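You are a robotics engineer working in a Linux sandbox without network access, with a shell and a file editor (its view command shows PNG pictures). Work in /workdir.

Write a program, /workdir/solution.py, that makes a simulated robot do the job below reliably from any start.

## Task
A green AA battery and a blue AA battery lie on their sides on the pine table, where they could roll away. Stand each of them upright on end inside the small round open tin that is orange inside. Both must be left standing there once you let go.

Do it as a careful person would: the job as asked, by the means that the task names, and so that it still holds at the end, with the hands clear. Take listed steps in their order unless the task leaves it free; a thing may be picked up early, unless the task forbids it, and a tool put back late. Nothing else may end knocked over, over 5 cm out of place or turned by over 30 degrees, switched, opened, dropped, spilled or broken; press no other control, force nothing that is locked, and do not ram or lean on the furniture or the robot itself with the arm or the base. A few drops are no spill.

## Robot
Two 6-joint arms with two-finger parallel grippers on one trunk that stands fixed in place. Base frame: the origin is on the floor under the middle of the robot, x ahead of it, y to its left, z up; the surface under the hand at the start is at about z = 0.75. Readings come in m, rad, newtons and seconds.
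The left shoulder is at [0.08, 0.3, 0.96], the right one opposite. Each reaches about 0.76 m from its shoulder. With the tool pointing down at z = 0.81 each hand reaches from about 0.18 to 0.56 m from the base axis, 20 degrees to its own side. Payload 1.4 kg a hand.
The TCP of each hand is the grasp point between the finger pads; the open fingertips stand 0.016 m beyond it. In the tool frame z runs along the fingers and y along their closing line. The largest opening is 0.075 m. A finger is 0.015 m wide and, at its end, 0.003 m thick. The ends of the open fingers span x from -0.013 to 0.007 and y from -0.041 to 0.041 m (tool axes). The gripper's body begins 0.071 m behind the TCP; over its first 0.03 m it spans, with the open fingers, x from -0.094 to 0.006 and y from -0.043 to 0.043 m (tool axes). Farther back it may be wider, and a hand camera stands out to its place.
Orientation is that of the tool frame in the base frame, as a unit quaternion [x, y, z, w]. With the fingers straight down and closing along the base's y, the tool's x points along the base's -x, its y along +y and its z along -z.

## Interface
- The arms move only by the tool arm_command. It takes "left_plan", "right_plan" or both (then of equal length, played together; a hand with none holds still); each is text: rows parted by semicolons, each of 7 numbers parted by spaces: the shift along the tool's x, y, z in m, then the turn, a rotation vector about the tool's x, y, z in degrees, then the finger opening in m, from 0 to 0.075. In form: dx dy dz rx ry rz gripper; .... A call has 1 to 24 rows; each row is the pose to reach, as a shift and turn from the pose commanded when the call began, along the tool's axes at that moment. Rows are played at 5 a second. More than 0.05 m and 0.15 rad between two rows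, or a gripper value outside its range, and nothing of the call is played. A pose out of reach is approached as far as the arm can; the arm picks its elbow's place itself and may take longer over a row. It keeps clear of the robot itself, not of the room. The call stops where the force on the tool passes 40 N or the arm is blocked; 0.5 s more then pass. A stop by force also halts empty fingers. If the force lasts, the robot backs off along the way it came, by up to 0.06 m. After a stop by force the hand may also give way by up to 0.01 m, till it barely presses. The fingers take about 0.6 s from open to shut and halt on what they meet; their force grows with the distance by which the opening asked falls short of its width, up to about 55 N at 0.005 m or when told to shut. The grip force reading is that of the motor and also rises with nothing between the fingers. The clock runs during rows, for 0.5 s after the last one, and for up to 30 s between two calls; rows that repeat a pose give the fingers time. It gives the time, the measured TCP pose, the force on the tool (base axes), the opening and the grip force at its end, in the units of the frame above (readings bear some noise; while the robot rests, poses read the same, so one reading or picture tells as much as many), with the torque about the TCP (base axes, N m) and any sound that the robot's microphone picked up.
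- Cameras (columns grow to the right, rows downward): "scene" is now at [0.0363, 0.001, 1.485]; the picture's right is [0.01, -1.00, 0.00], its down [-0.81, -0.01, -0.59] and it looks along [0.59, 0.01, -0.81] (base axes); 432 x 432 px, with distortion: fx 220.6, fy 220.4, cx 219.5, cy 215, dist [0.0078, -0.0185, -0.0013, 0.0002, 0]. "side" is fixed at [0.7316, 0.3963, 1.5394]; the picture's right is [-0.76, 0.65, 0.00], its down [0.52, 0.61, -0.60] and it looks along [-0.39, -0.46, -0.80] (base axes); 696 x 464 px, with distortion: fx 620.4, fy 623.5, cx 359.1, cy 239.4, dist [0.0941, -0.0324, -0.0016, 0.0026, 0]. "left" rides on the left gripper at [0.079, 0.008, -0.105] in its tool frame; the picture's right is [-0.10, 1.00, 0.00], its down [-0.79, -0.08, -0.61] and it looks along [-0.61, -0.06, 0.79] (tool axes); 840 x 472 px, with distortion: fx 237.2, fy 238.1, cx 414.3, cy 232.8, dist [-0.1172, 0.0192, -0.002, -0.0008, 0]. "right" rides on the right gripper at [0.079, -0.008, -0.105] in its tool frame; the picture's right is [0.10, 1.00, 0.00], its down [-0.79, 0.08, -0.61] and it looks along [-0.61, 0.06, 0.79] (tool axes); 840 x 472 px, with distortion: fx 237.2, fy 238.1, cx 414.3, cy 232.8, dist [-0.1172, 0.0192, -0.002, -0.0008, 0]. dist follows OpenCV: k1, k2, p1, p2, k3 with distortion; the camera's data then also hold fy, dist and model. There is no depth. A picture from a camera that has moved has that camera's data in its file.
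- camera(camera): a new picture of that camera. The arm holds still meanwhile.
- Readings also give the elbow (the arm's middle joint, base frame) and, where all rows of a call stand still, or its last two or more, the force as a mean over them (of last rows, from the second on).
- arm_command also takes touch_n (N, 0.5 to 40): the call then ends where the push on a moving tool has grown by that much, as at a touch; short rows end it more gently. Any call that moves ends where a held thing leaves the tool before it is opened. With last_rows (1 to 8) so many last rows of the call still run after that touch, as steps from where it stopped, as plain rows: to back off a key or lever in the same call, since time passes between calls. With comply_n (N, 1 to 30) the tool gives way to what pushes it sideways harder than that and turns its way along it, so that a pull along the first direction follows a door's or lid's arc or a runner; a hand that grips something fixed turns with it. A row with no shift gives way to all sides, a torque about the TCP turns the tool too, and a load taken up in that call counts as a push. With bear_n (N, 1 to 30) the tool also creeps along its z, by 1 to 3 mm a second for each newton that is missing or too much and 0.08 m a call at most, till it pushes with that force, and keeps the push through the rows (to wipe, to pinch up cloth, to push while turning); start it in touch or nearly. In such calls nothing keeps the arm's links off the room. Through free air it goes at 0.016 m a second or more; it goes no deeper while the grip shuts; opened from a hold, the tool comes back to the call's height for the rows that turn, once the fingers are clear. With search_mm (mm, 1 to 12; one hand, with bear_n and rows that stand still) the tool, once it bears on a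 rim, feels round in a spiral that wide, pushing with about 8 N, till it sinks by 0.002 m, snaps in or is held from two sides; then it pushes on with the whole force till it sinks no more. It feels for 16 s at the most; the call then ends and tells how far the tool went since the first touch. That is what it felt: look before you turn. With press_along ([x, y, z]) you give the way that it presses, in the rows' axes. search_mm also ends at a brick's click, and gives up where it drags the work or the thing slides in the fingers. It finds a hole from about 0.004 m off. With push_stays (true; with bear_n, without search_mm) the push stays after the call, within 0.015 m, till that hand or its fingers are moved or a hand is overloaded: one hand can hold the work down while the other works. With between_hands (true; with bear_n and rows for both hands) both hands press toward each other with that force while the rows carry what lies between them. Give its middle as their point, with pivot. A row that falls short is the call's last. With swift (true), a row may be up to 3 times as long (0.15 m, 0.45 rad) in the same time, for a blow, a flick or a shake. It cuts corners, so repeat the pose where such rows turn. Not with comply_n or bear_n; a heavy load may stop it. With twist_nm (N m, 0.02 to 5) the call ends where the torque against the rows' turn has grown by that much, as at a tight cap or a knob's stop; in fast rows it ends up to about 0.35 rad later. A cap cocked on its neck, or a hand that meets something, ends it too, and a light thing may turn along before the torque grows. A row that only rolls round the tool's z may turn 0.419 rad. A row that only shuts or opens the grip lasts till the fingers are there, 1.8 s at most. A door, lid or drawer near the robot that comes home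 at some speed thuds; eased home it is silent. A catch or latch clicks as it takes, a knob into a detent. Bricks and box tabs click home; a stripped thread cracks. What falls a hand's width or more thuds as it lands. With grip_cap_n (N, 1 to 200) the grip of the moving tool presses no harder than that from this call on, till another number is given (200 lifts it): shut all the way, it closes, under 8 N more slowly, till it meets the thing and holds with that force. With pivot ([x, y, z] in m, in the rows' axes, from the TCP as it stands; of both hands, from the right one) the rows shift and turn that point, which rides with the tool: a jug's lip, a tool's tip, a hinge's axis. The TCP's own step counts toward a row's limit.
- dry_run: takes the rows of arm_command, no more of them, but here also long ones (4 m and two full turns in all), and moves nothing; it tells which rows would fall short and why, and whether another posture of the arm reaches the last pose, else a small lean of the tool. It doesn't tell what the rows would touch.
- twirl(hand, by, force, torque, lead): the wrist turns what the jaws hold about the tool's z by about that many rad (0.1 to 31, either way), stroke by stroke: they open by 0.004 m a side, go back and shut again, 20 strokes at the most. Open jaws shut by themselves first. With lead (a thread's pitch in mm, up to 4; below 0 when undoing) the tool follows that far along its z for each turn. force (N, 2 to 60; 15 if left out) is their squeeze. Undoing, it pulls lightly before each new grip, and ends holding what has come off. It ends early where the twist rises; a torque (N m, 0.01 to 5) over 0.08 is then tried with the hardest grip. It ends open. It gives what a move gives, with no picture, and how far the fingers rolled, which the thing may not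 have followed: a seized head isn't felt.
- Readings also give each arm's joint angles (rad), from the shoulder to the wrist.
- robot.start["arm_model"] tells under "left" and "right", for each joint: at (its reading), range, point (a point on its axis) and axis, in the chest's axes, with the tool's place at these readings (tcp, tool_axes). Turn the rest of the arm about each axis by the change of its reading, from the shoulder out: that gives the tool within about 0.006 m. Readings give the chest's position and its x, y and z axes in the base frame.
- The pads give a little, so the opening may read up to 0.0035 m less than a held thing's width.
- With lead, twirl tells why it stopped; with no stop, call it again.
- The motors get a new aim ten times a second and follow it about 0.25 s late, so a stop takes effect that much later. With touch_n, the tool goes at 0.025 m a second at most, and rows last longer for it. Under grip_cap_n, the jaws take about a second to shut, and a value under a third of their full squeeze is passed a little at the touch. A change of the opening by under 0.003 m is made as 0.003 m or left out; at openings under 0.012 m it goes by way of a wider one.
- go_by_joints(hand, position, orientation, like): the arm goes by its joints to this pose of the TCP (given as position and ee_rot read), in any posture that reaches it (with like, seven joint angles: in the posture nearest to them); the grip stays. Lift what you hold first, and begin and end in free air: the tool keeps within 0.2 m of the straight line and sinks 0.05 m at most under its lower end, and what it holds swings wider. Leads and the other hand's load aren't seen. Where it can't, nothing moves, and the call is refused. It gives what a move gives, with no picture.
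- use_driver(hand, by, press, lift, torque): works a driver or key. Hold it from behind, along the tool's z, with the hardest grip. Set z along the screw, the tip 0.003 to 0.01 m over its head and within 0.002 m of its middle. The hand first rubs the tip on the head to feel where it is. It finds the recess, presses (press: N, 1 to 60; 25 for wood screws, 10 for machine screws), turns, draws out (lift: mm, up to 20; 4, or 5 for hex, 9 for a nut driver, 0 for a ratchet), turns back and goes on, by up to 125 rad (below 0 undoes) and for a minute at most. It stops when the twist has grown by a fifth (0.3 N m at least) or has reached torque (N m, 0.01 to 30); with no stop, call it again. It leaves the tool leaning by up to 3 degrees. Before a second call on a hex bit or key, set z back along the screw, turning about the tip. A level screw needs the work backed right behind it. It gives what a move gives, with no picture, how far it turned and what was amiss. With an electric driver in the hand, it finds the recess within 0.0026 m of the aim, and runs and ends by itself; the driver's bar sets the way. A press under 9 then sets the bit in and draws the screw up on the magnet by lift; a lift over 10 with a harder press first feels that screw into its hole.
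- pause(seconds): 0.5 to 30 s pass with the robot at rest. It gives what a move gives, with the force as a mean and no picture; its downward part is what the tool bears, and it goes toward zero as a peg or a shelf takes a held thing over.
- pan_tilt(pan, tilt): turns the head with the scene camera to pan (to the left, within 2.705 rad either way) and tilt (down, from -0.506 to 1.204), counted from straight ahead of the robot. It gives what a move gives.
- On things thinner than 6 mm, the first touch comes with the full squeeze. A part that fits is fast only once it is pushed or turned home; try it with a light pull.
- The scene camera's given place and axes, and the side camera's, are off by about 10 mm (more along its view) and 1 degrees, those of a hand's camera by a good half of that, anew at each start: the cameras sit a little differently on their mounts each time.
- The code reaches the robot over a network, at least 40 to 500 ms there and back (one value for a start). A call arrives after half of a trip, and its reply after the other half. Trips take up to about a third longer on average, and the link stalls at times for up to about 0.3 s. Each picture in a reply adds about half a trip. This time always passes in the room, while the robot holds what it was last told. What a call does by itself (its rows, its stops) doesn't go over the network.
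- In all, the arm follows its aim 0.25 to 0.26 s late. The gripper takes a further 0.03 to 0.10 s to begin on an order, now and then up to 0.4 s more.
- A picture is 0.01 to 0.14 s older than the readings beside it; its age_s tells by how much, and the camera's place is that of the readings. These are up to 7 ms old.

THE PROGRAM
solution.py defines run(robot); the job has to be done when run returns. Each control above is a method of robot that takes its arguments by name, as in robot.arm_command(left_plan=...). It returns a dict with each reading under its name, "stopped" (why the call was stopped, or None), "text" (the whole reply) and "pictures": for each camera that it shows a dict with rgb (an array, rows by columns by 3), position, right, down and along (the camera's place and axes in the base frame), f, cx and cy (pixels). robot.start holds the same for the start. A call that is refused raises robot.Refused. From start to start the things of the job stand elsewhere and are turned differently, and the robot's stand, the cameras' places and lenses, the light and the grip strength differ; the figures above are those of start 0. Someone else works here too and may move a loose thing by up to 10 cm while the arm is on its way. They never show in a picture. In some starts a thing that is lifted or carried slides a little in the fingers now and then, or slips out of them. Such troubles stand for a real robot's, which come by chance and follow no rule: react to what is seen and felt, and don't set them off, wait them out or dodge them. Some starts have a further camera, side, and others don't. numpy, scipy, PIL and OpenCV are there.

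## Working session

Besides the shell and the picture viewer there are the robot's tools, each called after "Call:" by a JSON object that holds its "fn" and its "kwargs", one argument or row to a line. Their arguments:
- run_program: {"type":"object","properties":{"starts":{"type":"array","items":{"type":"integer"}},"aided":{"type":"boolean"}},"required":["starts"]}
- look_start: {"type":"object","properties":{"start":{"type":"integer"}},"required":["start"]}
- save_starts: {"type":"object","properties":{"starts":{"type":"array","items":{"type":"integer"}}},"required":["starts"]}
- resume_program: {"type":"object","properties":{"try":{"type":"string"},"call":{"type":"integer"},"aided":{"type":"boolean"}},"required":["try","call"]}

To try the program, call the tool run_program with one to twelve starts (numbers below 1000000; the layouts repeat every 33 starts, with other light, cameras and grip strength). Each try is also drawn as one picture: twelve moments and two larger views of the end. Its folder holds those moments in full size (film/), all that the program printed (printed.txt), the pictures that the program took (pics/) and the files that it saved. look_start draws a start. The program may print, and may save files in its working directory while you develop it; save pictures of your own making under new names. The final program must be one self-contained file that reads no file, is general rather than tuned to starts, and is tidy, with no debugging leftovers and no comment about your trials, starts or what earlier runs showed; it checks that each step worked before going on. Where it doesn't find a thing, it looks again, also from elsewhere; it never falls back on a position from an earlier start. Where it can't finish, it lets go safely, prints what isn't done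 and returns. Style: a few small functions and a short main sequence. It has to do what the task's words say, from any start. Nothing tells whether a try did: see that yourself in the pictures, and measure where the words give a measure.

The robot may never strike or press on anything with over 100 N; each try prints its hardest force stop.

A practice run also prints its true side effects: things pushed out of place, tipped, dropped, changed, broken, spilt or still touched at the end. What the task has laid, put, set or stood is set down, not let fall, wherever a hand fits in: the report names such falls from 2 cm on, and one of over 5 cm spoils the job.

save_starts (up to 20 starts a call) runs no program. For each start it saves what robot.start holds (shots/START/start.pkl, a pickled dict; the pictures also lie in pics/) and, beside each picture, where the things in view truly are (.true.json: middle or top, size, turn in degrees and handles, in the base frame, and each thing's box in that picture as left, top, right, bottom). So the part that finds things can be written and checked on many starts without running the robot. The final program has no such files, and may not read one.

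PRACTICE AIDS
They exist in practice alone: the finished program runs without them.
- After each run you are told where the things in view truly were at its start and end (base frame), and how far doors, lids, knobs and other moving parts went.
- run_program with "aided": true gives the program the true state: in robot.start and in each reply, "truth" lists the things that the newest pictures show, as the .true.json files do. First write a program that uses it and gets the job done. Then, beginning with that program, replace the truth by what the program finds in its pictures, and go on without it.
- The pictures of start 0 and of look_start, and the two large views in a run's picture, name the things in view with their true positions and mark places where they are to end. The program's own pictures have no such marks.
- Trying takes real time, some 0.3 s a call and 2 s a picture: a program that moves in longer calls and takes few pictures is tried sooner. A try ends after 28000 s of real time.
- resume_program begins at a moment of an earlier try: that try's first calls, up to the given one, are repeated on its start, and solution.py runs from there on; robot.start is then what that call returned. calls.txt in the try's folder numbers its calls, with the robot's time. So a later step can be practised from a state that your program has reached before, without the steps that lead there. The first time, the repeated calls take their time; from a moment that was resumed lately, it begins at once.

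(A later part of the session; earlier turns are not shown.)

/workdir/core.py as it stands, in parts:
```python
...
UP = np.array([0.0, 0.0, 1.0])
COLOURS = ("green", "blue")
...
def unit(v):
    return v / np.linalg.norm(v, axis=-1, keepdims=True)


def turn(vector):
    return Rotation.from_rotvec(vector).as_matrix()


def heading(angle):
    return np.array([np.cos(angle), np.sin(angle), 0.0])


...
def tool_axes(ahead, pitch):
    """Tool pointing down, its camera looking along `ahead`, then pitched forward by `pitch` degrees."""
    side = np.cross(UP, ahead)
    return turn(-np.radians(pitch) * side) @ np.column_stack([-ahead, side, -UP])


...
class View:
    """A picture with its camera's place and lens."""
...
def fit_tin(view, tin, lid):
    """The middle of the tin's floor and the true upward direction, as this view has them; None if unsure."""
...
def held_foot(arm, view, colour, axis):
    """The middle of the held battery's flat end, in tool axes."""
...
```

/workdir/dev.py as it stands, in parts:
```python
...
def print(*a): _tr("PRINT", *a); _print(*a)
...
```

```bash
cd /workdir && cat > t_hov.py <<'EOF'
exec(open('core.py').read())
import pickle,glob,sys,re
np.set_printoptions(precision=1,suppress=True,linewidth=200)
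def log(tag,*a,draw=None,**k):
    global HELD
    if tag=='held': HELD=a
class A: pass
E=[]
for d in sorted(sum([glob.glob(f'runs/{g}/log.pkl') for g in sys.argv[1:]],[])):
    tr=open(d[:-7]+'trace.txt').read().split('\n'); G={}
    for l in tr:
        m=re.match(r'plan \w+ \((-?\d+), (-?\d+)',l)
        if m: g=(int(m[1]),int(m[2]))
        m=re.match(r'  #(\d+) pic',l)
        if m and 'g' in dir(): G[int(m[1])]=g
    rows={}
    for n,cam,p,T,st in pickle.load(open(d,'rb')):
        N={t['name']:t for t in T}
        if 'round pick tin' in N: tin=np.r_[N['round pick tin']['centre'][:2],.829]; yaw=N['round pick tin']['yaw']
        if cam=='scene': continue
        pos,ax,w,m=st[cam]
        B=[np.array(t['centre']) for t in T if 'batt' in t['name'] and t['centre'][2]>.882]
        if not B or w>.02 or -ax[2,2]>.7: continue
        v=View({'pictures':{cam:p}},cam); v.eye=v.eye+ax@m
        a=A(); a.position,a.axes=pos,ax; axis=tool_axes(np.array([1.,0,0]),90-G[n][0]).T@UP
        f=fit_tin(v,tin,tin+.02*heading(np.radians(yaw))); foot=None
        for c in COLOURS:
            try: foot=held_foot(a,v,c,axis); break
            except Setback: pass
        if f is None or foot is None: continue
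        Rm=turn(np.cross(f[1],UP)); est=Rm@(pos+ax@(foot+.025*axis)-f[0]); tru=B[0]-tin-[0,0,.004]
        ah=unit(Rm@ax[:,2]*[1,1,0]); e=(tru-est)*1e3
        rows.setdefault((cam,c,G[n],tuple(np.round(m*1e3))),[]).append([e@ah,e@np.cross(UP,ah),e[2],HELD[0]*1e3,HELD[2]*1e3])
    for k,r in rows.items():
        r=np.array(r); print(d[5:-8],k[0][0],k[1][0],k[2],np.array(k[3]),len(r),'err',r[-1,:3],'ptp',np.ptp(r[:,:3],axis=0),'foot,across',r[-1,3:]); E.append(r[-1,:3])
print(np.mean(E,0),np.std(E,0))
EOF
python3 t_hov.py '011*' '012*'
```

```text
011_start0 l g (20, 0) [ 2. -2. -7.] 2 err [-7.1  0.5 -0.2] ptp [0.1 0.2 0.2] foot,across [-34.4  -0.1]
011_start0 r b (25, 0) [ 3. -1. -0.] 1 err [-5.4 -1.1  0.8] ptp [0. 0. 0.] foot,across [-41.  -0.]
011_start0 r g (25, 0) [ 3. -1. -0.] 1 err [-5.8  0.1 12.8] ptp [0. 0. 0.] foot,across [-51.3  12.5]
011_start1 l g (20, 0) [ 8. -4. -6.] 2 err [-8.5 -1.8 -1.4] ptp [0.3 1.2 0.4] foot,across [-27.3   2. ]
011_start1 r b (25, 0) [ 3. -5. -7.] 3 err [-6.9  1.2  1.1] ptp [1.4 1.7 0.7] foot,across [-31.7  -1.4]
011_start1 r g (25, 0) [ 3. -5. -7.] 1 err [-4.6  0.9  5.5] ptp [0. 0. 0.] foot,across [-36.1  11.8]
011_start2 l g (25, 0) [3. 1. 2.] 3 err [-6.9 -0.7  0.5] ptp [0.9 0.2 1. ] foot,across [-35.5   1. ]
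011_start2 r b (25, 0) [-3. -5. -0.] 3 err [-8.8 -0.2  1.3] ptp [1.5 0.5 0.8] foot,across [-33.1  -0.9]
011_start3 l g (25, 0) [ 2.  4. -0.] 3 err [-9.6  0.1  0. ] ptp [2.5 2.7 0.6] foot,across [-31.2   1.7]
011_start3 r b (25, 0) [3. 5. 7.] 1 err [-5.   2.3 -1.1] ptp [0. 0. 0.] foot,across [-32.3   1.1]
012_start10 l g (25, -8) [-0. -2. -3.] 5 err [-6.4  0.3  1.5] ptp [7.1 1.2 2.3] foot,across [-35.6  -0.3]
012_start10 r b (25, 0) [-3.  1.  1.] 3 err [-8.3  0.3  0.9] ptp [1.5 0.7 1.8] foot,across [-35.   -0.9]
012_start13 l g (20, 0) [-9. -4.  2.] 2 err [-9.  -0.6  0.5] ptp [1.4 1.  1. ] foot,across [-34.    0.8]
012_start13 r b (25, 0) [ 0.  0. -9.] 2 err [-6.4  0.2  2.2] ptp [0.5 0.1 0.5] foot,across [-41.3  -1.3]
012_start3 l g (20, 0) [ 2.  4. -0.] 3 err [-10.7  -1.1  -2.1] ptp [1.1 1.7 2.3] foot,across [-29.7   1.6]
012_start3 r b (25, 0) [3. 5. 7.] 1 err [-4.6  3.6 -0.4] ptp [0. 0. 0.] foot,across [-32.1  -0. ]
012_start3 r g (25, 0) [3. 5. 7.] 2 err [-4.9  1.  19.1] ptp [0.3 0.1 1.7] foot,across [-51.   10.3]
012_start4 r g (25, 0) [ 5. -2.  1.] 2 err [-6.1  1.   0.9] ptp [1.4 0.5 0.8] foot,across [-33.6  -0.6]
012_start4 r b (25, 0) [ 5. -2.  1.] 2 err [-6.7 -0.   0.7] ptp [0.1 1.1 0.6] foot,across [-34.8  -0.6]
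012_start5 l g (25, 0) [2. 3. 2.] 3 err [-8.4  0.2  1.5] ptp [1.1 0.8 0.5] foot,across [-34.9   0.9]
012_start5 r b (25, 0) [ 0. -5. -2.] 3 err [-0.5 -0.4  0.6] ptp [0.8 1.2 0.3] foot,across [-32.1   0.4]
012_start6 l g (25, 0) [-4.  4. -4.] 3 err [-9.6  0.3  1.5] ptp [2.6 2.9 1.6] foot,across [-31.3   1.5]
012_start8 l g (25, 0) [ 4.  1. -3.] 3 err [ 8.  -0.4 -4. ] ptp [1.1 1.  1.4] foot,across [-26.8  -0.1]
012_start9 l g (25, 0) [ 4.  5. -7.] 2 err [ 7.6 -1.8 -2.7] ptp [0.7 0.1 1.2] foot,across [-32.7   1.1]
[-5.6  0.1  1.6] [4.6 1.2 4.8]
```

```bash
cd /workdir && cat core.py
```

```text
"""Stand a green and a blue AA battery on their flat ends in the small open tin.

A battery is gripped with the hand leaning over its plus end, so that a quarter turn about the closing
line sets it upright with the hand clear of the tin. One that points the wrong way for this is first laid
down anew. The arms' readings are loose, so every fine move is measured with the hand's own camera.
"""
import itertools
from collections import namedtuple

import cv2
import numpy as np
from scipy.ndimage import map_coordinates
from scipy.optimize import least_squares
from scipy.spatial.transform import Rotation

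UP = np.array([0.0, 0.0, 1.0])
COLOURS = ("green", "blue")
TABLE = 0.75
LENGTH, RADIUS, SLEEVE = 0.050, 0.0071, 0.042  # battery; its coloured sleeve begins at the flat end
TIN_RADIUS, TIN_HEIGHT, TIN_FLOOR = 0.037, 0.022, 0.004
LID_RADIUS, LABEL_RADIUS, BIG_HEIGHT = 0.095, 0.0727, 0.079  # the big tin under the small one
LID_TOP = TABLE + BIG_HEIGHT
PINE = np.array([165, 132, 95])  # the table's colour, to which the head's picture is balanced
SLOT = 0.016  # each battery stands this far from the tin's middle
HOVER = 0.04  # the flat end's height over the tin's floor while it is lined up
GRIP_AT = 0.033  # the fingertips' distance from the flat end
OPEN, AJAR = 0.038, 0.030  # openings to take a battery and to leave it

# In tool axes: the point between the fingertips, a shut finger's edges and balls that cover the hand.
TIPS = np.array([0.002, 0.0, 0.016])
FINGER_INSIDE = np.array([[-0.0456, 0.002, -0.030], [-0.009, 0.0, 0.012]])
FINGER_OUTSIDE = np.array([[0.0055, 0.0027, 0.016], [0.0055, 0.0076, -0.0114], [0.0055, 0.0213, -0.044]])
HAND_BALLS = np.array([[x, y, -0.075, 0.008] for x in (0.0, -0.045, -0.088) for y in (-0.05, 0.0, 0.05)]
                      + [[-0.01, y, -0.035, 0.008] for y in (-0.04, 0.04)]
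                      + [[0.088, 0.0, -0.117, 0.028], [-0.044, 0.0, -0.16, 0.045], [-0.083, 0.0, -0.22, 0.05]])

Battery = namedtuple("Battery", "centre axis trust", defaults=[0.3])  # the axis points to the plus end, on trust
Grip = namedtuple("Grip", "arm lean roll way")  # way is 1 with the camera toward the flat end, else -1


class Setback(Exception):
    """A step did not work; the scene has to be looked at anew."""


# ---------------------------------------------------------------- geometry

def unit(v):
    return v / np.linalg.norm(v, axis=-1, keepdims=True)


def turn(vector):
    return Rotation.from_rotvec(vector).as_matrix()


def heading(angle):
    return np.array([np.cos(angle), np.sin(angle), 0.0])


def bearing(v):
    return np.arctan2(v[1], v[0])


def tool_axes(ahead, pitch):
    """Tool pointing down, its camera looking along `ahead`, then pitched forward by `pitch` degrees."""
    side = np.cross(UP, ahead)
    return turn(-np.radians(pitch) * side) @ np.column_stack([-ahead, side, -UP])


def arc(centre, radius, first, last, count):
    return np.array([centre + radius * heading(a) for a in np.linspace(first, last, count)])


def strokes(corners, each=1):
    """Cut a polyline into short strokes: an array of (start, end) pairs."""
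    points = np.vstack([np.linspace(a, b, each, endpoint=False) for a, b in zip(corners, corners[1:])]
                       + [corners[-1]])
    return np.stack([points[:-1], points[1:]], 1)


# ---------------------------------------------------------------- seeing

class View:
    """A picture with its camera's place and lens."""

    def __init__(self, reply, camera):
        picture = reply["pictures"][camera]
        self.rgb = picture["rgb"].astype(np.float32)
        self.eye = np.array(picture["position"])
        self.axes = np.column_stack([picture[k] for k in ("right", "down", "along")])
        self.lens = np.array([[picture["f"], 0, picture["cx"]],
                              [0, picture.get("fy", picture["f"]), picture["cy"]], [0, 0, 1]])
        self.dist = np.array(picture.get("dist", np.zeros(5)), float)

    def pixels(self, points):
        local = (np.reshape(points, (-1, 3)) - self.eye) @ self.axes
        uv = cv2.projectPoints(local, np.zeros(3), np.zeros(3), self.lens, self.dist)[0]
        return uv.reshape(*np.shape(points)[:-1], 2)

    def on_plane(self, uv, point, normal=UP):
        flat = cv2.undistortPointsIter(np.reshape(uv, (-1, 1, 2)).astype(float), self.lens, self.dist,
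                                       None, None, (3, 50, 1e-3))[:, 0]
        rays = np.c_[flat, np.ones(len(flat))] @ self.axes.T
        return self.eye + rays * ((point - self.eye) @ normal / (rays @ normal))[:, None]

    def facing(self, uv, point, axis):
        """Pixels as (along, across) on the plane through a line that faces the camera."""
        across = unit(np.cross(axis, self.eye - point))
        offsets = self.on_plane(uv, point, np.cross(across, axis)) - point
        return offsets @ axis, offsets @ across

    def colours(self, points):
        uv = self.pixels(points)
        return np.stack([sample(self.rgb[..., k], uv) for k in range(3)], -1)


def sample(image, uv):
    return map_coordinates(image, [uv[..., 1], uv[..., 0]], order=1, mode="nearest")


def shares(rgb):
    """Red, green and blue as shares of the brightness, damped in the dark."""
    return np.moveaxis(rgb / (rgb.sum(-1, keepdims=True) + 30), -1, 0)


def largest(mask):
    count, labels, stats, _ = cv2.connectedComponentsWithStats(mask.astype(np.uint8))
    return labels == 1 + stats[1:, cv2.CC_STAT_AREA].argmax() if count > 1 else mask


def patches(view, colour):
    """The pixels of each patch that has a battery's colour."""
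    r, g, b = shares(cv2.GaussianBlur(view.rgb, (0, 0), 0.6))
    tint = np.minimum(g - r, g + r - 2 * b) if colour == "green" else np.minimum(b - r, 2 * (b - g))
    mask = cv2.morphologyEx((tint > 0.045).astype(np.uint8), cv2.MORPH_CLOSE, np.ones((7, 7), np.uint8))
    for contour in cv2.findContours(mask, cv2.RETR_EXTERNAL, cv2.CHAIN_APPROX_SIMPLE)[0]:
        if len(contour) > 2:
            inside = cv2.fillConvexPoly(np.zeros_like(mask), cv2.convexHull(contour), 1) > 0
            if inside.sum() >= 8 and tint[inside].mean() > 0.045:
                yield np.argwhere(inside)[:, ::-1]


def band_contrast(view, end, outward):
    """How much whiter it is just beyond this end of a sleeve than at either side of that place."""
    side = unit(np.cross(outward, view.eye - end))

    def whiteness(first, last):
        rgb = view.colours(np.array([end + a * outward + b * side for a in np.linspace(0.002, 0.006, 5)
                                     for b in np.linspace(first, last, 7)]))
        return np.median(1.25 * np.log(rgb.min(1) + 5) - np.log(rgb.max(1) + 5))

    return whiteness(-0.005, 0.005) - min(whiteness(0.010, 0.013), whiteness(-0.010, -0.013))


def find_battery(view, colour, height, plausible, earlier=None):
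    """The battery that lies level at this height and at a plausible place; None if there is none."""
    found = []
    for uv in patches(view, colour):
        points = view.on_plane(uv, height * UP)
        middle = points.mean(0)
        axis = np.linalg.svd(points - middle, full_matrices=False)[2][0]
        length, width = np.sqrt(12) * np.std(view.facing(uv, middle, axis), axis=1)
        if plausible(middle) and 0.026 < length < 0.075 and width < 0.022:
            found.append((length * width, middle, axis, length))
    if not found:
        return None
    _, middle, axis, length = max(found, key=lambda f: f[0])
    vote = sum(way * band_contrast(view, middle + way * length / 2 * axis, way * axis) for way in (1, -1))
    log("white", vote, length)
    if earlier:
        vote += earlier.trust * earlier.axis @ axis
    axis = axis if vote > 0 else -axis
    return Battery(middle + (LENGTH - SLEEVE) / 2 * axis, axis, abs(vote))


def fit_outline(view, shade, outline, spread, reach, guesses):
    """Fit outline(x), strokes with `shade` higher on their left, to the picture's edges.

    x is expected within `spread` of zero, and the outline within `reach` pixels of that for one of the guesses.
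    Returns x and, for each stroke, whether it lies on an edge."""
    def project(x):
        uv = view.pixels(outline(x))
        return uv.mean(1), unit(uv[:, 1] - uv[:, 0]) @ [[0, -1], [1, 0]]

    def rise(at, normal, blur, width):
        image = cv2.GaussianBlur(shade, (0, 0), blur)
        return np.clip(sample(image, at + width * normal) - sample(image, at - width * normal), -0.5, 0.5)

    def solve(x, goal, normal, weight):
        def residuals(x):
            return np.r_[weight * ((project(x)[0] - goal) * normal).sum(1), x / spread]
        return least_squares(residuals, x, x_scale=spread, loss="soft_l1", max_nfev=15).x

    def best_shift(x):
        at, normal = project(x)
        shifts = np.array(list(itertools.product(range(-reach, reach + 1, 3), repeat=2)))
        scores = rise(at + shifts[:, None], normal, 2, 4).sum(1)
        return scores.max(), x, at + shifts[scores.argmax()], normal

    x = solve(*max(map(best_shift, guesses), key=lambda found: found[0])[1:], 0.4)
    for span, blur in ((9, 2), (9, 2), (6, 1.5), (4, 1), (2.5, 0.7), (2.5, 0.7)):
        at, normal = project(x)
        offsets = np.linspace(-span, span, 41)[:, None]
        steps = rise(at + offsets[..., None] * normal, normal, blur, blur)
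        peak = np.maximum(steps - 0.8 * steps.max(0), 0) + 1e-9
        offset = (peak * offsets).sum(0) / peak.sum(0)
        found = (steps.max(0) > 0.08) & (np.abs(offset) < 0.8 * span)
        x = solve(x, at + offset[:, None] * normal, normal, found * 2.5 / span)
    return x, found & (np.abs(offset) < 1.2)


def fit_tin(view, tin, lid):
    """The middle of the tin's floor and the true upward direction, as this view has them; None if unsure."""
    towards, half = bearing(view.eye - tin), np.arccos(TIN_RADIUS / np.linalg.norm((view.eye - tin)[:2]))
    foot = arc(0 * UP, TIN_RADIUS, towards + half, towards - half, 21)
    rim = arc(TIN_HEIGHT * UP, TIN_RADIUS, towards - half, towards + half - 2 * np.pi, 25)
    small = np.vstack([strokes(foot), strokes([foot[-1], rim[0]], 6), strokes(rim), strokes([rim[-1], foot[0]], 6)])
    label = strokes(arc(lid - tin, LABEL_RADIUS, 0, 2 * np.pi, 101))

    def outline(x):
        return tin + x[:3] + np.vstack([small, label + [x[5], x[6], 0]]) @ turn([x[3], x[4], 0]).T

    pale = view.rgb[..., 2] / (view.rgb[..., 0] + 15)
    guesses = [np.r_[far * heading(towards) + high * UP, 0, 0, 0, 0]
               for far in (-0.022, 0, 0.022) for high in (-0.024, -0.012, 0, 0.012, 0.024)]
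    x, good = fit_outline(view, pale, outline, np.array([0.02, 0.02, 0.02, 0.07, 0.07, 0.006, 0.006]), 60, guesses)
    log("tin", np.round(x, 4), good[:len(small)].mean(), good[len(small):].mean(), draw=(view, outline(x), good))
    if good[:len(small)].mean() < 0.35 or good[len(small):].mean() < 0.35:
        return None
    up = turn([x[3], x[4], 0]) @ UP
    return tin + x[:3] + TIN_FLOOR * up, up


class Scene:
    """The table, the wall behind it, the two tins and the batteries, from the head's camera."""

    def __init__(self, robot):
        robot.pan_tilt(pan=0.0, tilt=1.0)
        self.view = View(robot.camera(camera="scene"), "scene")
        step = 0.005
        x, y = np.mgrid[0.15:1.1:step, -0.75:0.75:step]
        grid = np.stack([x, y, 0 * x], -1)
        self.lid, self.tin = self.find_tins(grid + LID_TOP * UP, step)
        self.view.rgb *= PINE / np.median(self.view.colours(arc(self.lid, 0.17, 0, 6.2, 90) - BIG_HEIGHT * UP), 0)
        r, g, b = shares(self.view.colours(grid + TABLE * UP))
        wood = (np.abs(r - g - 0.085) < 0.045) & (np.abs(g - b - 0.095) < 0.045) & (r + g + b > 0.8)
        wood = largest(cv2.morphologyEx(wood.astype(np.uint8), cv2.MORPH_OPEN, np.ones((5, 5), np.uint8)))
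        self.top = cv2.convexHull(grid[wood][:, :2].astype(np.float32))
        corners = cv2.boxPoints(cv2.minAreaRect(self.top))
        depth = unit(np.r_[min(np.diff(corners[:3], axis=0), key=np.linalg.norm), 0])
        self.back = depth * np.sign(depth @ self.lid)
        self.wall = (corners @ self.back[:2]).max()
        room = step * cv2.distanceTransform(np.pad(wood, 1).astype(np.uint8), cv2.DIST_L2, 5)[1:-1, 1:-1]
        self.spots = grid[::6, ::6][room[::6, ::6] > 0.055] + (TABLE + RADIUS) * UP
        log("scene", self.lid, self.tin, self.back, self.wall, len(self.spots), image=wood)

    def find_tins(self, grid, step):
        """The middles of the big tin's red lid and of the small tin's foot on it."""
        r, g, b = shares(self.view.colours(grid))
        red = (g < 0.4 * r) & (b > 0.6 * g) & (r > 0.4)
        reach = int(LID_RADIUS / step) + 2
        away = step * np.hypot(*np.mgrid[-reach:reach + 1, -reach:reach + 1])
        band = (away > LABEL_RADIUS) & (away < LID_RADIUS)
        label = (away > 0.75 * LABEL_RADIUS) & (away < 0.9 * LABEL_RADIUS)
        match = cv2.filter2D(red.astype(np.float32), -1, band / band.sum() - label / label.sum())
        lid = grid.reshape(-1, 3)[match.argmax()]
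        r, g, b = shares(self.view.colours(grid + TIN_HEIGHT / 2 * UP))
        disc = away < TIN_RADIUS
        orange = cv2.filter2D((b < 0.5 * r).astype(np.float32), -1, disc / disc.sum())
        orange *= np.linalg.norm(grid - lid, axis=-1) < LID_RADIUS - TIN_RADIUS
        if match.max() < 0.3 or orange.max() < 0.6:
            raise Setback("the tin is not in view")
        return lid, grid[orange > orange.max() - 0.06].mean(0)

    def on_table(self, point):
        return cv2.pointPolygonTest(self.top, tuple(point[:2]), False) > 0

    def clearance(self, points):
        """How far each point is from the tins, the wall and the robot's own platform."""
        def tower(middle, radius, top):
            return np.maximum(np.linalg.norm((points - middle)[:, :2], axis=1) - radius, points[:, 2] - top)
        return np.min([tower(self.lid, LID_RADIUS, LID_TOP), tower(self.tin, TIN_RADIUS, LID_TOP + 0.056),
                       self.wall - points @ self.back, np.maximum(points[:, 0] - 0.17, points[:, 2] - 0.9)], 0)

    def hand_clearance(self, position, axes, room=0.0):
        """How far the hand is from the table, and from other things beyond the `room` left round them."""
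        points = position + HAND_BALLS[:, :3] @ axes.T
        return (np.minimum(self.clearance(points) - room, points[:, 2] - TABLE - 0.004) - HAND_BALLS[:, 3]).min()


# ---------------------------------------------------------------- arms

class Arm:
    """One arm: its kinematics, its latest reading and the pose last commanded."""

    def __init__(self, robot, name):
        self.robot, self.name = robot, name
        model, chest = robot.start["arm_model"][name], np.array(robot.start["chest position"])
        self.rest, self.range = np.array(model["at"]), np.array(model["range"])
        self.links = list(zip(np.array(model["point"]) + chest, np.array(model["axis"])))
        self.tool = np.array(model["tcp"]) + chest, np.array(model["tool_axes"]).T
< truncated lines 302-350 >
...f.aim = position, axes
            self.take(reply)

    def move(self, position, axes, opening=None, stride=0.02, wait=0):
        """Command a straight move."""
        self.opening = self.opening if opening is None else opening
        shift = (position - self.aim[0]) @ self.aim[1]
        twist = Rotation.from_matrix(self.aim[1].T @ axes).as_rotvec(degrees=True)
        count = min(int(max(np.linalg.norm(shift) / stride, np.linalg.norm(twist) / 5)) + 1, 24 - wait)
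        parts = np.minimum(np.arange(1, count + wait + 1) / count, 1)
        rows = [" ".join(f"{v:.5f}" for v in (*part * shift, *part * twist, self.opening)) for part in parts]
        reply = self.robot.arm_command(**{self.name + "_plan": ";".join(rows)})
        self.aim = position, axes
        self.take(reply)

    def shift(self, by, **how):
        self.move(self.aim[0] + by, self.aim[1], **how)

    def trim(self, position, axes, **how):
        """Move so that the reading comes to this pose, allowing for how the soft joints trail."""
        self.move(self.aim[0] + position - self.position, axes @ self.axes.T @ self.aim[1], **how)

    def set_fingers(self, opening, wait=0):
        self.move(*self.aim, opening=opening, wait=wait)

    def sink(self, lowest):
        """Go down in small steps to this height, or till the hand rests on something."""
        heights = [np.inf, self.position[2]]
        while heights[-1] > lowest + 0.001:
            self.shift(-min(0.004, heights[-1] - lowest + 0.001) * UP)
            heights.append(self.position[2])
            if heights[-3] - heights[-1] < 0.0025:
                return self.shift(0.004 * UP)

    def back_off(self):
        """Rise clear of the table and the tins."""
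        if self.position[2] < 0.93:
            self.move(self.position + 0.055 * UP, self.aim[1], stride=0.012)

    def tips(self):
        return self.position + self.axes @ TIPS

    def holds(self):
        return self.opening == 0 and 0.008 < self.width < 0.018

    def calibrate(self, view):
        """Tell from the open fingers' edges how the camera sits on its mount; keep the best fit."""
        finger = np.vstack([strokes(FINGER_INSIDE, 14), strokes(FINGER_OUTSIDE, 9)]) + [0, self.width / 2, 0]
        both = np.vstack([finger, (finger * [1, -1, 1])[:, ::-1]])
        x, good = fit_outline(view, np.log(view.rgb[..., 0] + 15),
                              lambda x: self.position + (both + x) @ self.axes.T, np.full(3, 0.005), 21, [np.zeros(3)])
        log("mount", x, good.mean(), draw=(view, self.position + (both + x) @ self.axes.T, good))
        if good.mean() > self.mount_support:
            self.mount, self.mount_support = -x, good.mean()

    def look(self):
        view = View(self.robot.camera(camera=self.name), self.name)
        if self.mount_support < 0.85 and self.opening >= OPEN:
            self.calibrate(view)
        view.eye = view.eye + self.axes @ self.mount
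        return view

    def raised(self, joints, height):
        position, axes, _ = self.forward(joints)
        return self.solve(np.r_[position[:2], height], axes, loose=True) if position[2] < height - 0.01 else joints

    def travel(self, scene, goal):
        """Go to the joint angles `goal` by the lowest way that is clear."""
        def clearance(joints):
            position, axes, _ = self.forward(joints)
            load = min(scene.clearance(position[None])[0], position[2] - TABLE + 0.015) - 0.035
            return min(scene.hand_clearance(position, axes), load)

        enough = min(0.025, clearance(self.joints) - 0.004, clearance(goal) - 0.004)
        for height in (0.0, 0.84, 0.88, 0.92, 0.96, 1.0):
            stops = [self.joints, self.raised(self.joints, height), self.raised(goal, height), goal]
            if all(clearance(q) > enough for a, b in zip(stops, stops[1:]) for q in np.linspace(a, b, 16)):
                break
        log("travel", self.name, height, enough)
        for before, stop in zip(stops, stops[1:]):
            if np.abs(stop - before).max() > 0.01:
                self.go(stop)

    def park(self, scene=None):
        """Fold the arm away to its own side, out of the head's view and of the other arm's way."""
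        outward = heading(np.sign(self.base[1]) * np.radians(70))
        goal = self.solve(self.base + 0.22 * outward + 0.99 * UP, tool_axes(outward, 0), loose=True)
        if scene:
            self.travel(scene, goal)
        elif np.abs(goal - self.joints).max() > 0.15:
            self.go(self.raised(self.joints, 0.99))
            self.go(goal)


# ---------------------------------------------------------------- planning

def grip_pose(battery, grip):
    """The tool's pose with the fingertips on the table at either side of the battery."""
    axes = turn(np.radians(grip.roll) * battery.axis) @ tool_axes(grip.way * battery.axis, -grip.lean)
    along = GRIP_AT - LENGTH / 2 if grip.way > 0 and grip.lean >= 20 else 0.0
    under = -np.cross(axes[:, 1], grip.way * battery.axis)
    return battery.centre + along * battery.axis - RADIUS * under - axes @ TIPS, axes


def can_grip(scene, battery, grip, margin=0.1, room=0.012):
    position, axes = grip_pose(battery, grip)
    return (scene.hand_clearance(position, axes, room) > 0
            and all(grip.arm.solve(position + lift * UP, axes, margin) is not None for lift in (0.04, 0.0)))


def standing_axes(scene, grip, slot):
    """The tool's axes that hold the battery upright over its slot; None if the arm can't reach it."""
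    for swing in (0, 15, -15, 30, -30):
        ahead = heading(bearing(slot - grip.arm.base) + np.radians(swing))
        axes = tool_axes(ahead, 90 - grip.lean)
        position = slot + (TIN_FLOOR + GRIP_AT) * UP + RADIUS * ahead - axes @ TIPS
        if (scene.clearance((position + axes @ HAND_BALLS[-3, :3])[None])[0] > HAND_BALLS[-3, 3] + 0.008
                and all(grip.arm.solve(position + lift * UP, axes) is not None for lift in (0.0, 0.04))):
            return axes
    return None


def upending_grip(scene, arms, battery, slot, **reserve):
    """A grip from which the battery can be stood in the tin, or None."""
    for (lean, roll), arm in itertools.product(((25, 0), (20, 0), (25, 8), (25, -8)), arms):
        grip = Grip(arm, lean, roll, 1)
        if can_grip(scene, battery, grip, **reserve) and standing_axes(scene, grip, slot) is not None:
            return grip
    return None


def plan(scene, arms, battery, slot):
    """How to grip the battery, and how to lay it anew first (None where that is not needed)."""
    arms = sorted(arms, key=lambda arm: np.linalg.norm(battery.centre - arm.base))
    grip = upending_grip(scene, arms, battery, slot)
    if grip:
        return grip, None
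    places = []
    for arm, spot, angle in itertools.product(arms, scene.spots, (-105, -85, -60, -30, 0, 30, 60, 85, 105)):
        if 0.24 < np.linalg.norm((spot - arm.base)[:2]) < 0.32 + 0.002 * abs(angle):
            places.append((arm, Battery(spot, heading(bearing(spot - arm.base) + np.radians(angle)))))
    places.sort(key=lambda p: np.linalg.norm(p[1].centre - battery.centre) - 0.02 * p[1].axis @ battery.axis)
    slants = sorted(itertools.product((15, 0, -15, -28, -38), (0, 10, -10, 20, -20)),
                    key=lambda s: 15 - s[0] + 3 * abs(s[1]))
    for (lean, roll), arm, way in itertools.product(slants, arms, (1, -1)):
        grip = Grip(arm, lean, roll, way)
        if can_grip(scene, battery, grip):
            for next_arm, place in places[:300]:
                if (can_grip(scene, place, grip._replace(roll=0), room=0.03)
                        and upending_grip(scene, [next_arm], place, slot, margin=0.18, room=0.03)):
                    return grip, place
    raise Setback("the battery is out of reach")


# ---------------------------------------------------------------- steps

def pick(scene, colour, battery, grip):
    """Grip the battery. Returns None once it is held, or how it lies if the grip does not suit that."""
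    arm, planned = grip.arm, battery
    position, axes = grip_pose(battery, grip)
    aside = unit((battery.centre - scene.lid) * [1, 1, 0])
    arm.set_fingers(OPEN)
    arm.travel(scene, arm.solve(position + 0.045 * UP + 0.015 * aside, axes, loose=True))
    for lift in (0.025, 0.014, 0.0, 0.0):
        height = TABLE + RADIUS if lift else arm.tips()[2] + RADIUS
        battery = find_battery(arm.look(), colour, height,
                               lambda at: np.linalg.norm(at - planned.centre) < 0.05, battery)
        log("seen", battery)
        if battery is None:
            raise Setback(f"the {colour} battery is not where it was")
        position, axes = grip_pose(battery, grip)
        if battery.axis @ planned.axis < 0.9 or lift and arm.solve(position, axes, margin=0.04) is None:
            arm.shift(0.04 * UP)
            return battery._replace(centre=np.r_[battery.centre[:2], TABLE + RADIUS])
        if lift:
            arm.trim(position + lift * UP, axes)
        elif np.linalg.norm((position - arm.position)[:2]) > 0.004:
            arm.trim(np.r_[position[:2], arm.position[2]], axes)
        else:
            break
        if lift == 0.014:
            arm.sink(position[2] - 0.02)
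    arm.set_fingers(0.0)
    if not arm.holds():
        raise Setback(f"the fingers missed the {colour} battery")
    arm.move(arm.position + 0.045 * UP, arm.aim[1])
    if not arm.holds():
        raise Setback(f"the {colour} battery slipped out")
    return None


def lay(scene, grip, place):
    """Put the held battery down on the table."""
    arm = grip.arm
    position, axes = grip_pose(place, grip._replace(roll=0))
    arm.travel(scene, arm.solve(position + 0.045 * UP, axes, loose=True))
    arm.move(position + 0.025 * UP, axes)
    arm.trim(position + 0.014 * UP, axes)
    arm.sink(position[2] - 0.02)
    arm.set_fingers(0.02, wait=2)
    arm.set_fingers(OPEN)
    arm.move(arm.position + 0.045 * UP, arm.aim[1])


def held_foot(arm, view, colour, axis):
    """The middle of the held battery's flat end, in tool axes."""
    middle = TIPS + RADIUS * np.cross([0, 1, 0], axis)
    for uv in sorted(patches(view, colour), key=len, reverse=True):
        along, across = view.facing(uv, arm.position + arm.axes @ middle, arm.axes @ axis)
        if len(uv) > 150 and np.abs(across).max() < 0.02 and -0.055 < along.min() < -0.008:
            log("held", along.min(), along.max(), across.mean(), np.sqrt(12) * across.std())
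            return middle + (np.percentile(along, 1) - 0.0005) * axis
    raise Setback(f"the {colour} battery is not seen in the fingers")


def line_up(scene, arm, colour, axis, slot):
    """Bring the held battery upright over its slot, by sight.

    Returns the tool's position that will set it on the tin's floor, and where the tin is."""
    tin = scene.tin
    for _ in range(7):
        view = arm.look()
        foot, fit = held_foot(arm, view, colour, axis), fit_tin(view, tin, tin + scene.lid - scene.tin)
        if fit is None:
            arm.shift(0.012 * UP)
            continue
        floor, up = fit
        tin = floor - TIN_FLOOR * up
        tilt = np.cross(arm.axes @ axis, up)
        axes = turn(tilt) @ arm.axes
        position = floor + turn(np.cross(UP, up)) @ (slot - scene.tin) - axes @ foot
        height, off = (arm.position - position) @ up, np.linalg.norm(np.cross(arm.position - position, up))
        log("over", np.degrees(tilt), height, position + height * up - arm.position)
        if off < 0.005 and np.linalg.norm(tilt) < np.radians(2.5) and height < HOVER + 0.012:
            arm.trim(position + 0.012 * up, axes, stride=0.006)
            return position, tin
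        arm.trim(position + HOVER * up, axes)
    raise Setback("the battery could not be lined up with the tin")


def stand(scene, colour, grip, slot):
    """Carry the held battery to its slot in the tin, set it down upright and draw back."""
    arm = grip.arm
    axes = standing_axes(scene, grip, slot)
    ahead = unit(axes[:, 2] * [1, 1, 0])
    arm.travel(scene, arm.solve(slot + 0.115 * UP - 0.06 * ahead, axes, loose=True))
    position, tin = line_up(scene, arm, colour, axes.T @ UP, slot)
    arm.sink(position[2] - 0.0035)
    log("down", position - arm.position, look=arm)
    if arm.position[2] > position[2] + 0.008:
        raise Setback("the battery did not come down on the tin's floor")
    arm.set_fingers(0.02, wait=2)
    arm.set_fingers(AJAR)
    arm.move(arm.position + 0.05 * UP - 0.06 * ahead, arm.aim[1], stride=0.012)
    return upright(scene, arm, tin)


def upright(scene, arm, tin):
    """The colours of the batteries that the hand's camera sees standing in the tin."""
    view = arm.look()
    fit = fit_tin(view, tin, tin + scene.lid - scene.tin)
    floor, up = fit or (tin + TIN_FLOOR * UP, UP)
    seen = set()
    for colour in COLOURS:
        for uv in patches(view, colour):
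            along, across = view.facing(uv, floor, up)
            log("upright", colour, len(uv), along.min(), along.max(), across.min(), across.max())
            if (len(uv) > 60 and abs(along.max() - SLEEVE) < 0.006
                    and np.abs(across).max() < 1.2 * TIN_RADIUS and np.ptp(across) < 0.019):
                seen.add(colour)
    return seen


def transfer(scene, arms, colour, slot):
    """Bring one battery from the table into the tin. Returns the colours then seen standing."""
    battery = find_battery(scene.view, colour, TABLE + RADIUS, scene.on_table)
    log("battery", colour, battery)
    if battery is None:
        raise Setback(f"the {colour} battery is not in view")
    for _ in range(5):
        grip, place = plan(scene, arms, battery, slot)
        log("plan", grip.arm.name, grip[1:], place)
        for arm in arms:
            if arm is not grip.arm:
                arm.park()
        elsewhere = pick(scene, colour, battery, grip)
        if elsewhere:
            battery = elsewhere
        elif place:
            lay(scene, grip, place)
            battery = place
        else:
            try:
                return stand(scene, colour, grip, slot)
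            finally:
                if grip.arm.holds():
                    grip.arm.back_off()
                    lay(scene, grip, battery)
    raise Setback(f"the {colour} battery does not stay put")


def run(robot):
    arms = [Arm(robot, "left"), Arm(robot, "right")]
    standing = set()
    for _ in range(7):
        colour = next((c for c in COLOURS if c not in standing), None)
        if colour is None:
            break
        try:
            for arm in arms:
                arm.park()
            scene = Scene(robot)
            far = unit(scene.tin * [1, 1, 0])
            standing = transfer(scene, arms, colour, scene.tin + (-SLOT if standing else SLOT) * far)
        except (Setback, robot.Refused) as why:
            print("Setback:", why)
            for arm in arms:
                arm.back_off()
    for arm in arms:
        arm.park()
    print("standing:", sorted(standing))
```

```bash
cd /workdir && cat dev.py mk.sh ed.py tr.sh pic.py t_hov.py; ls; ls runs | tail -40
```

```text
# ======== development wrapper
import pickle, time
np.set_printoptions(precision=4, suppress=True, linewidth=200)
_N = [0]; _PICS = []
_F = open("trace.txt", "w"); _print = print
def _tr(*a): _print(*a, file=_F); _F.flush()
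def print(*a): _tr("PRINT", *a); _print(*a)
def log(tag, *a, draw=None, image=None, look=None):
    _tr(tag, *[np.round(x, 4) if isinstance(x, float) else x for x in a])
    if look is not None: look.look()
    if draw is not None:
        view, S, good = draw; uv = view.pixels(S).mean(1)
        x0, y0 = np.maximum(uv.min(0) - 25, 0).astype(int); x1, y1 = (uv.max(0) + 25).astype(int)
        crop = view.rgb[y0:y1, x0:x1, ::-1]
        if crop.size:
            im = cv2.resize((255 * (crop / 255) ** .7).astype(np.uint8), None, fx=2, fy=2, interpolation=cv2.INTER_CUBIC)
            for p, g in zip(uv, good): cv2.circle(im, tuple(((p - [x0, y0] + .5) * 2).astype(int).tolist()), 1, (255, 255, 0) if g else (255, 0, 255), -1)
            cv2.imwrite(f"d{_N[0]:03d}_{tag}.png", im)
    if image is not None: cv2.imwrite(f"d{_N[0]:03d}_{tag}.png", (image * 255).astype(np.uint8)[::-1, ::-1])
class _Proxy:
    def __init__(s, robot): s._r = robot; s.start = robot.start; s.Refused = robot.Refused
    def __getattr__(s, name):
        def call(**kw):
            _N[0] += 1; r = getattr(s._r, name)(**kw)
            if name == "camera":
                T = [t for t in r.get("truth", [])]
                _PICS.append((_N[0], kw["camera"], r["pictures"][kw["camera"]], T, dict(_STATE)))
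                _tr(f"  #{_N[0]} pic {kw['camera']}", *[f"[{t['centre']} y{t['yaw']} t{t['tilt']}]" for t in T if "batt" in t["name"]])
            return r
        return call
_STATE = {}
_take = Arm.take
def _take2(s, reply):
    try: _take(s, reply)
    finally:
        _STATE[s.name] = (s.position, s.axes, s.width, s.mount)
        if hasattr(s, "aim"):
            _tr(f"  #{_N[0]} {s.name[0]} t{reply['t']} {s.position} lag {np.round((s.position - s.aim[0]) * 1e3, 1)} {np.round(Rotation.from_matrix(s.axes @ s.aim[1].T).as_rotvec(degrees=True), 1)} F{reply[s.name + '_wrist_force']} w{s.width}", reply["stopped"] or "",
                  *[l for l in reply["text"].split("\n") if "sound" in l or "short" in l or "heard" in l or "reach" in l])
Arm.take = _take2
_run = run
def run(robot):
    try: _run(_Proxy(robot))
    finally: pickle.dump(_PICS, open("log.pkl", "wb"))
cat core.py dev.py > solution.py
class Ed:
    def __init__(s,f='core.py'): s.f=f; s.s=open(f).read()
    def rep(s,a,b):
        assert s.s.count(a)>=1,a
        s.s=s.s.replace(a,b)
    def between(s,a,b,new):
        i=s.s.index(a); j=s.s.index(b,i) if b else len(s.s); s.s=s.s[:i]+new+s.s[j:]
    def save(s): open(s.f,'w').write(s.s)
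# tr.sh run pattern before after
grep -E -B$3 -A$4 "$2" runs/$1/trace.txt | sed -E 's/Battery\(centre=array//; s/axis=array//; s/, trust=np.float64//; s/ +/ /g' | cut -c1-165
# pic.py out cols scale crop run:call[,call..] ...
import sys,pickle,cv2,numpy as np,glob
from vis import tile
out,cols,sc,crop=sys.argv[1],int(sys.argv[2]),float(sys.argv[3]),sys.argv[4]; ims=[]
for a in sys.argv[5:]:
    run,calls=a.split(':'); L=pickle.load(open(f'runs/{run}/log.pkl','rb'))
    R=[tuple(map(int,(c.split('-')*2)[:2])) for c in calls.split(',')]
    for n,c,p,T,st in L:
        if any(a<=n<=b for a,b in R):
            im=(255*(p['rgb']/255)**.75).astype(np.uint8)[...,::-1]
            if crop!='-': x0,y0,x1,y1=map(int,crop.split(',')); im=im[y0:y1,x0:x1]
            im=cv2.resize(np.ascontiguousarray(im),None,fx=sc,fy=sc,interpolation=cv2.INTER_CUBIC if sc>1 else cv2.INTER_AREA)
            cv2.putText(im,f'{run[9:]} #{n}',(5,18),0,.55,(255,255,255),1); ims.append(im)
tile(ims,cols,out)
exec(open('core.py').read())
import pickle,glob,sys,re
np.set_printoptions(precision=1,suppress=True,linewidth=200)
def log(tag,*a,draw=None,**k):
    global HELD
    if tag=='held': HELD=a
class A: pass
E=[]
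for d in sorted(sum([glob.glob(f'runs/{g}/log.pkl') for g in sys.argv[1:]],[])):
    tr=open(d[:-7]+'trace.txt').read().split('\n'); G={}
    for l in tr:
        m=re.match(r'plan \w+ \((-?\d+), (-?\d+)',l)
        if m: g=(int(m[1]),int(m[2]))
        m=re.match(r'  #(\d+) pic',l)
        if m and 'g' in dir(): G[int(m[1])]=g
    rows={}
    for n,cam,p,T,st in pickle.load(open(d,'rb')):
        N={t['name']:t for t in T}
        if 'round pick tin' in N: tin=np.r_[N['round pick tin']['centre'][:2],.829]; yaw=N['round pick tin']['yaw']
        if cam=='scene': continue
        pos,ax,w,m=st[cam]
        B=[np.array(t['centre']) for t in T if 'batt' in t['name'] and t['centre'][2]>.882]
        if not B or w>.02 or -ax[2,2]>.7: continue
        v=View({'pictures':{cam:p}},cam); v.eye=v.eye+ax@m
        a=A(); a.position,a.axes=pos,ax; axis=tool_axes(np.array([1.,0,0]),90-G[n][0]).T@UP
        f=fit_tin(v,tin,tin+.02*heading(np.radians(yaw))); foot=None
        for c in COLOURS:
            try: foot=held_foot(a,v,c,axis); break
            except Setback: pass
        if f is None or foot is None: continue
        Rm=turn(np.cross(f[1],UP)); est=Rm@(pos+ax@(foot+.025*axis)-f[0]); tru=B[0]-tin-[0,0,.004]
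        ah=unit(Rm@ax[:,2]*[1,1,0]); e=(tru-est)*1e3
        rows.setdefault((cam,c,G[n],tuple(np.round(m*1e3))),[]).append([e@ah,e@np.cross(UP,ah),e[2],HELD[0]*1e3,HELD[2]*1e3])
    for k,r in rows.items():
        r=np.array(r); print(d[5:-8],k[0][0],k[1][0],k[2],np.array(k[3]),len(r),'err',r[-1,:3],'ptp',np.ptp(r[:,:3],axis=0),'foot,across',r[-1,3:]); E.append(r[-1,:3])
print(np.mean(E,0),np.std(E,0))
base.py
col.py
core.py
dev.py
ed.py
kin.py
lst.py
mk.sh
mont.py
mt.py
p_vis.py
pic.py
pics
pol.pkl
runs
sc_data.py
shots
solution.py
start0
t_fing.py
t_fing2.py
t_fit.py
t_hov.py
t_plan.py
t_pol.py
t_pol2.py
t_pol3.py
t_reach.py
t_rng.py
t_sc.py
t_tin.py
t_tip.py
tr.sh
v
vis.py
007_start3
007_start4
007_start5
007_start6
007_start7
007_start8
007_start9
008_start12
008_start13
008_start14
008_start17
008_start18
008_start20
008_start21
008_start23
008_start24
008_start25
008_start27
008_start31
009_start0
010_start0
010_start1
010_start2
010_start3
011_start0
011_start1
011_start2
011_start3
012_start10
012_start11
012_start12
012_start13
012_start14
012_start3
012_start4
012_start5
012_start6
012_start7
012_start8
012_start9
```

```bash
cd /workdir && sed -n 292,356p core.py
```

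```text
class Arm:
    """One arm: its kinematics, its latest reading and the pose last commanded."""

    def __init__(self, robot, name):
        self.robot, self.name = robot, name
        model, chest = robot.start["arm_model"][name], np.array(robot.start["chest position"])
        self.rest, self.range = np.array(model["at"]), np.array(model["range"])
        self.links = list(zip(np.array(model["point"]) + chest, np.array(model["axis"])))
        self.tool = np.array(model["tcp"]) + chest, np.array(model["tool_axes"]).T
        self.base = self.links[0][0] * [1, 1, 0]
        self.mount, self.mount_support = np.zeros(3), 0.55
        self.take(robot.start)
        self.aim, self.opening = (self.position, self.axes), self.width
        self.calibrate(View(robot.start, name))

    def take(self, reply):
        self.position = np.array(reply[self.name + "_position"])
        self.axes = Rotation.from_quat(reply[self.name + "_ee_rot"]).as_matrix()
        self.joints, self.width = np.array(reply[self.name + "_joint angles"]), reply[self.name + "_width"]
        if reply["stopped"]:
            self.aim = self.position, self.axes
            raise Setback(reply["stopped"])

    def forward(self, joints):
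        """The tool's position and axes, and their Jacobian."""
        spin, shift, frames = np.eye(3), np.zeros(3), []
        for (point, axis), angle in zip(self.links, joints - self.rest):
            frames.append((spin @ point + shift, spin @ axis))
            step = cv2.Rodrigues(axis * angle)[0]
            spin, shift = spin @ step, shift + spin @ (point - step @ point)
        position, (points, axes) = spin @ self.tool[0] + shift, np.swapaxes(frames, 0, 1)
        return position, spin @ self.tool[1], np.hstack([np.cross(axes, position - points), axes]).T

    def solve(self, position, axes, margin=0.1, loose=False):
        """Joint angles for a pose, off the limits and with a bent elbow; `loose` lets the axes give way."""
        low, high = self.range.T + np.outer([margin, -margin], np.ptp(self.range, axis=1) > 0)
        low[3] = 0.55 + 2 * margin
        weight = np.repeat([1, 0.03 if loose else 0.2], 3)
        joints = self.rest
        for _ in range(30):
            at, spin, jacobian = self.forward(joints)
            error = weight * np.r_[position - at, Rotation.from_matrix(axes @ spin.T).as_rotvec()]
            if np.linalg.norm(error) < 3e-4:
                return joints
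            push = jacobian.T @ (weight * error)
            jacobian = weight[:, None] * jacobian * ~((joints <= low) & (push < 0) | (joints >= high) & (push > 0))
            step = jacobian.T @ np.linalg.solve(jacobian @ jacobian.T + 1e-4 * np.eye(6), error)
            joints = np.clip(joints + step / max(1, 2 * np.abs(step).max()), low, high)
        return joints if loose else None

    def go(self, goal):
        """Go by the joints, in pieces short enough to keep to the straight line between the angles."""
        pieces = int(np.abs(goal - self.joints).max() / 1.2) + 1
        for joints in np.linspace(self.joints, goal, pieces + 1)[1:]:
            position, axes, _ = self.forward(joints)
            reply = self.robot.go_by_joints(hand=self.name, position=position.tolist(), like=joints.tolist(),
                                            orientation=Rotation.from_matrix(axes).as_quat().tolist())
            self.aim = position, axes
            self.take(reply)

    def move(self, position, axes, opening=None, stride=0.02, wait=0):
        """Command a straight move."""
        self.opening = self.opening if opening is None else opening
        shift = (position - self.aim[0]) @ self.aim[1]
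        twist = Rotation.from_matrix(self.aim[1].T @ axes).as_rotvec(degrees=True)
```

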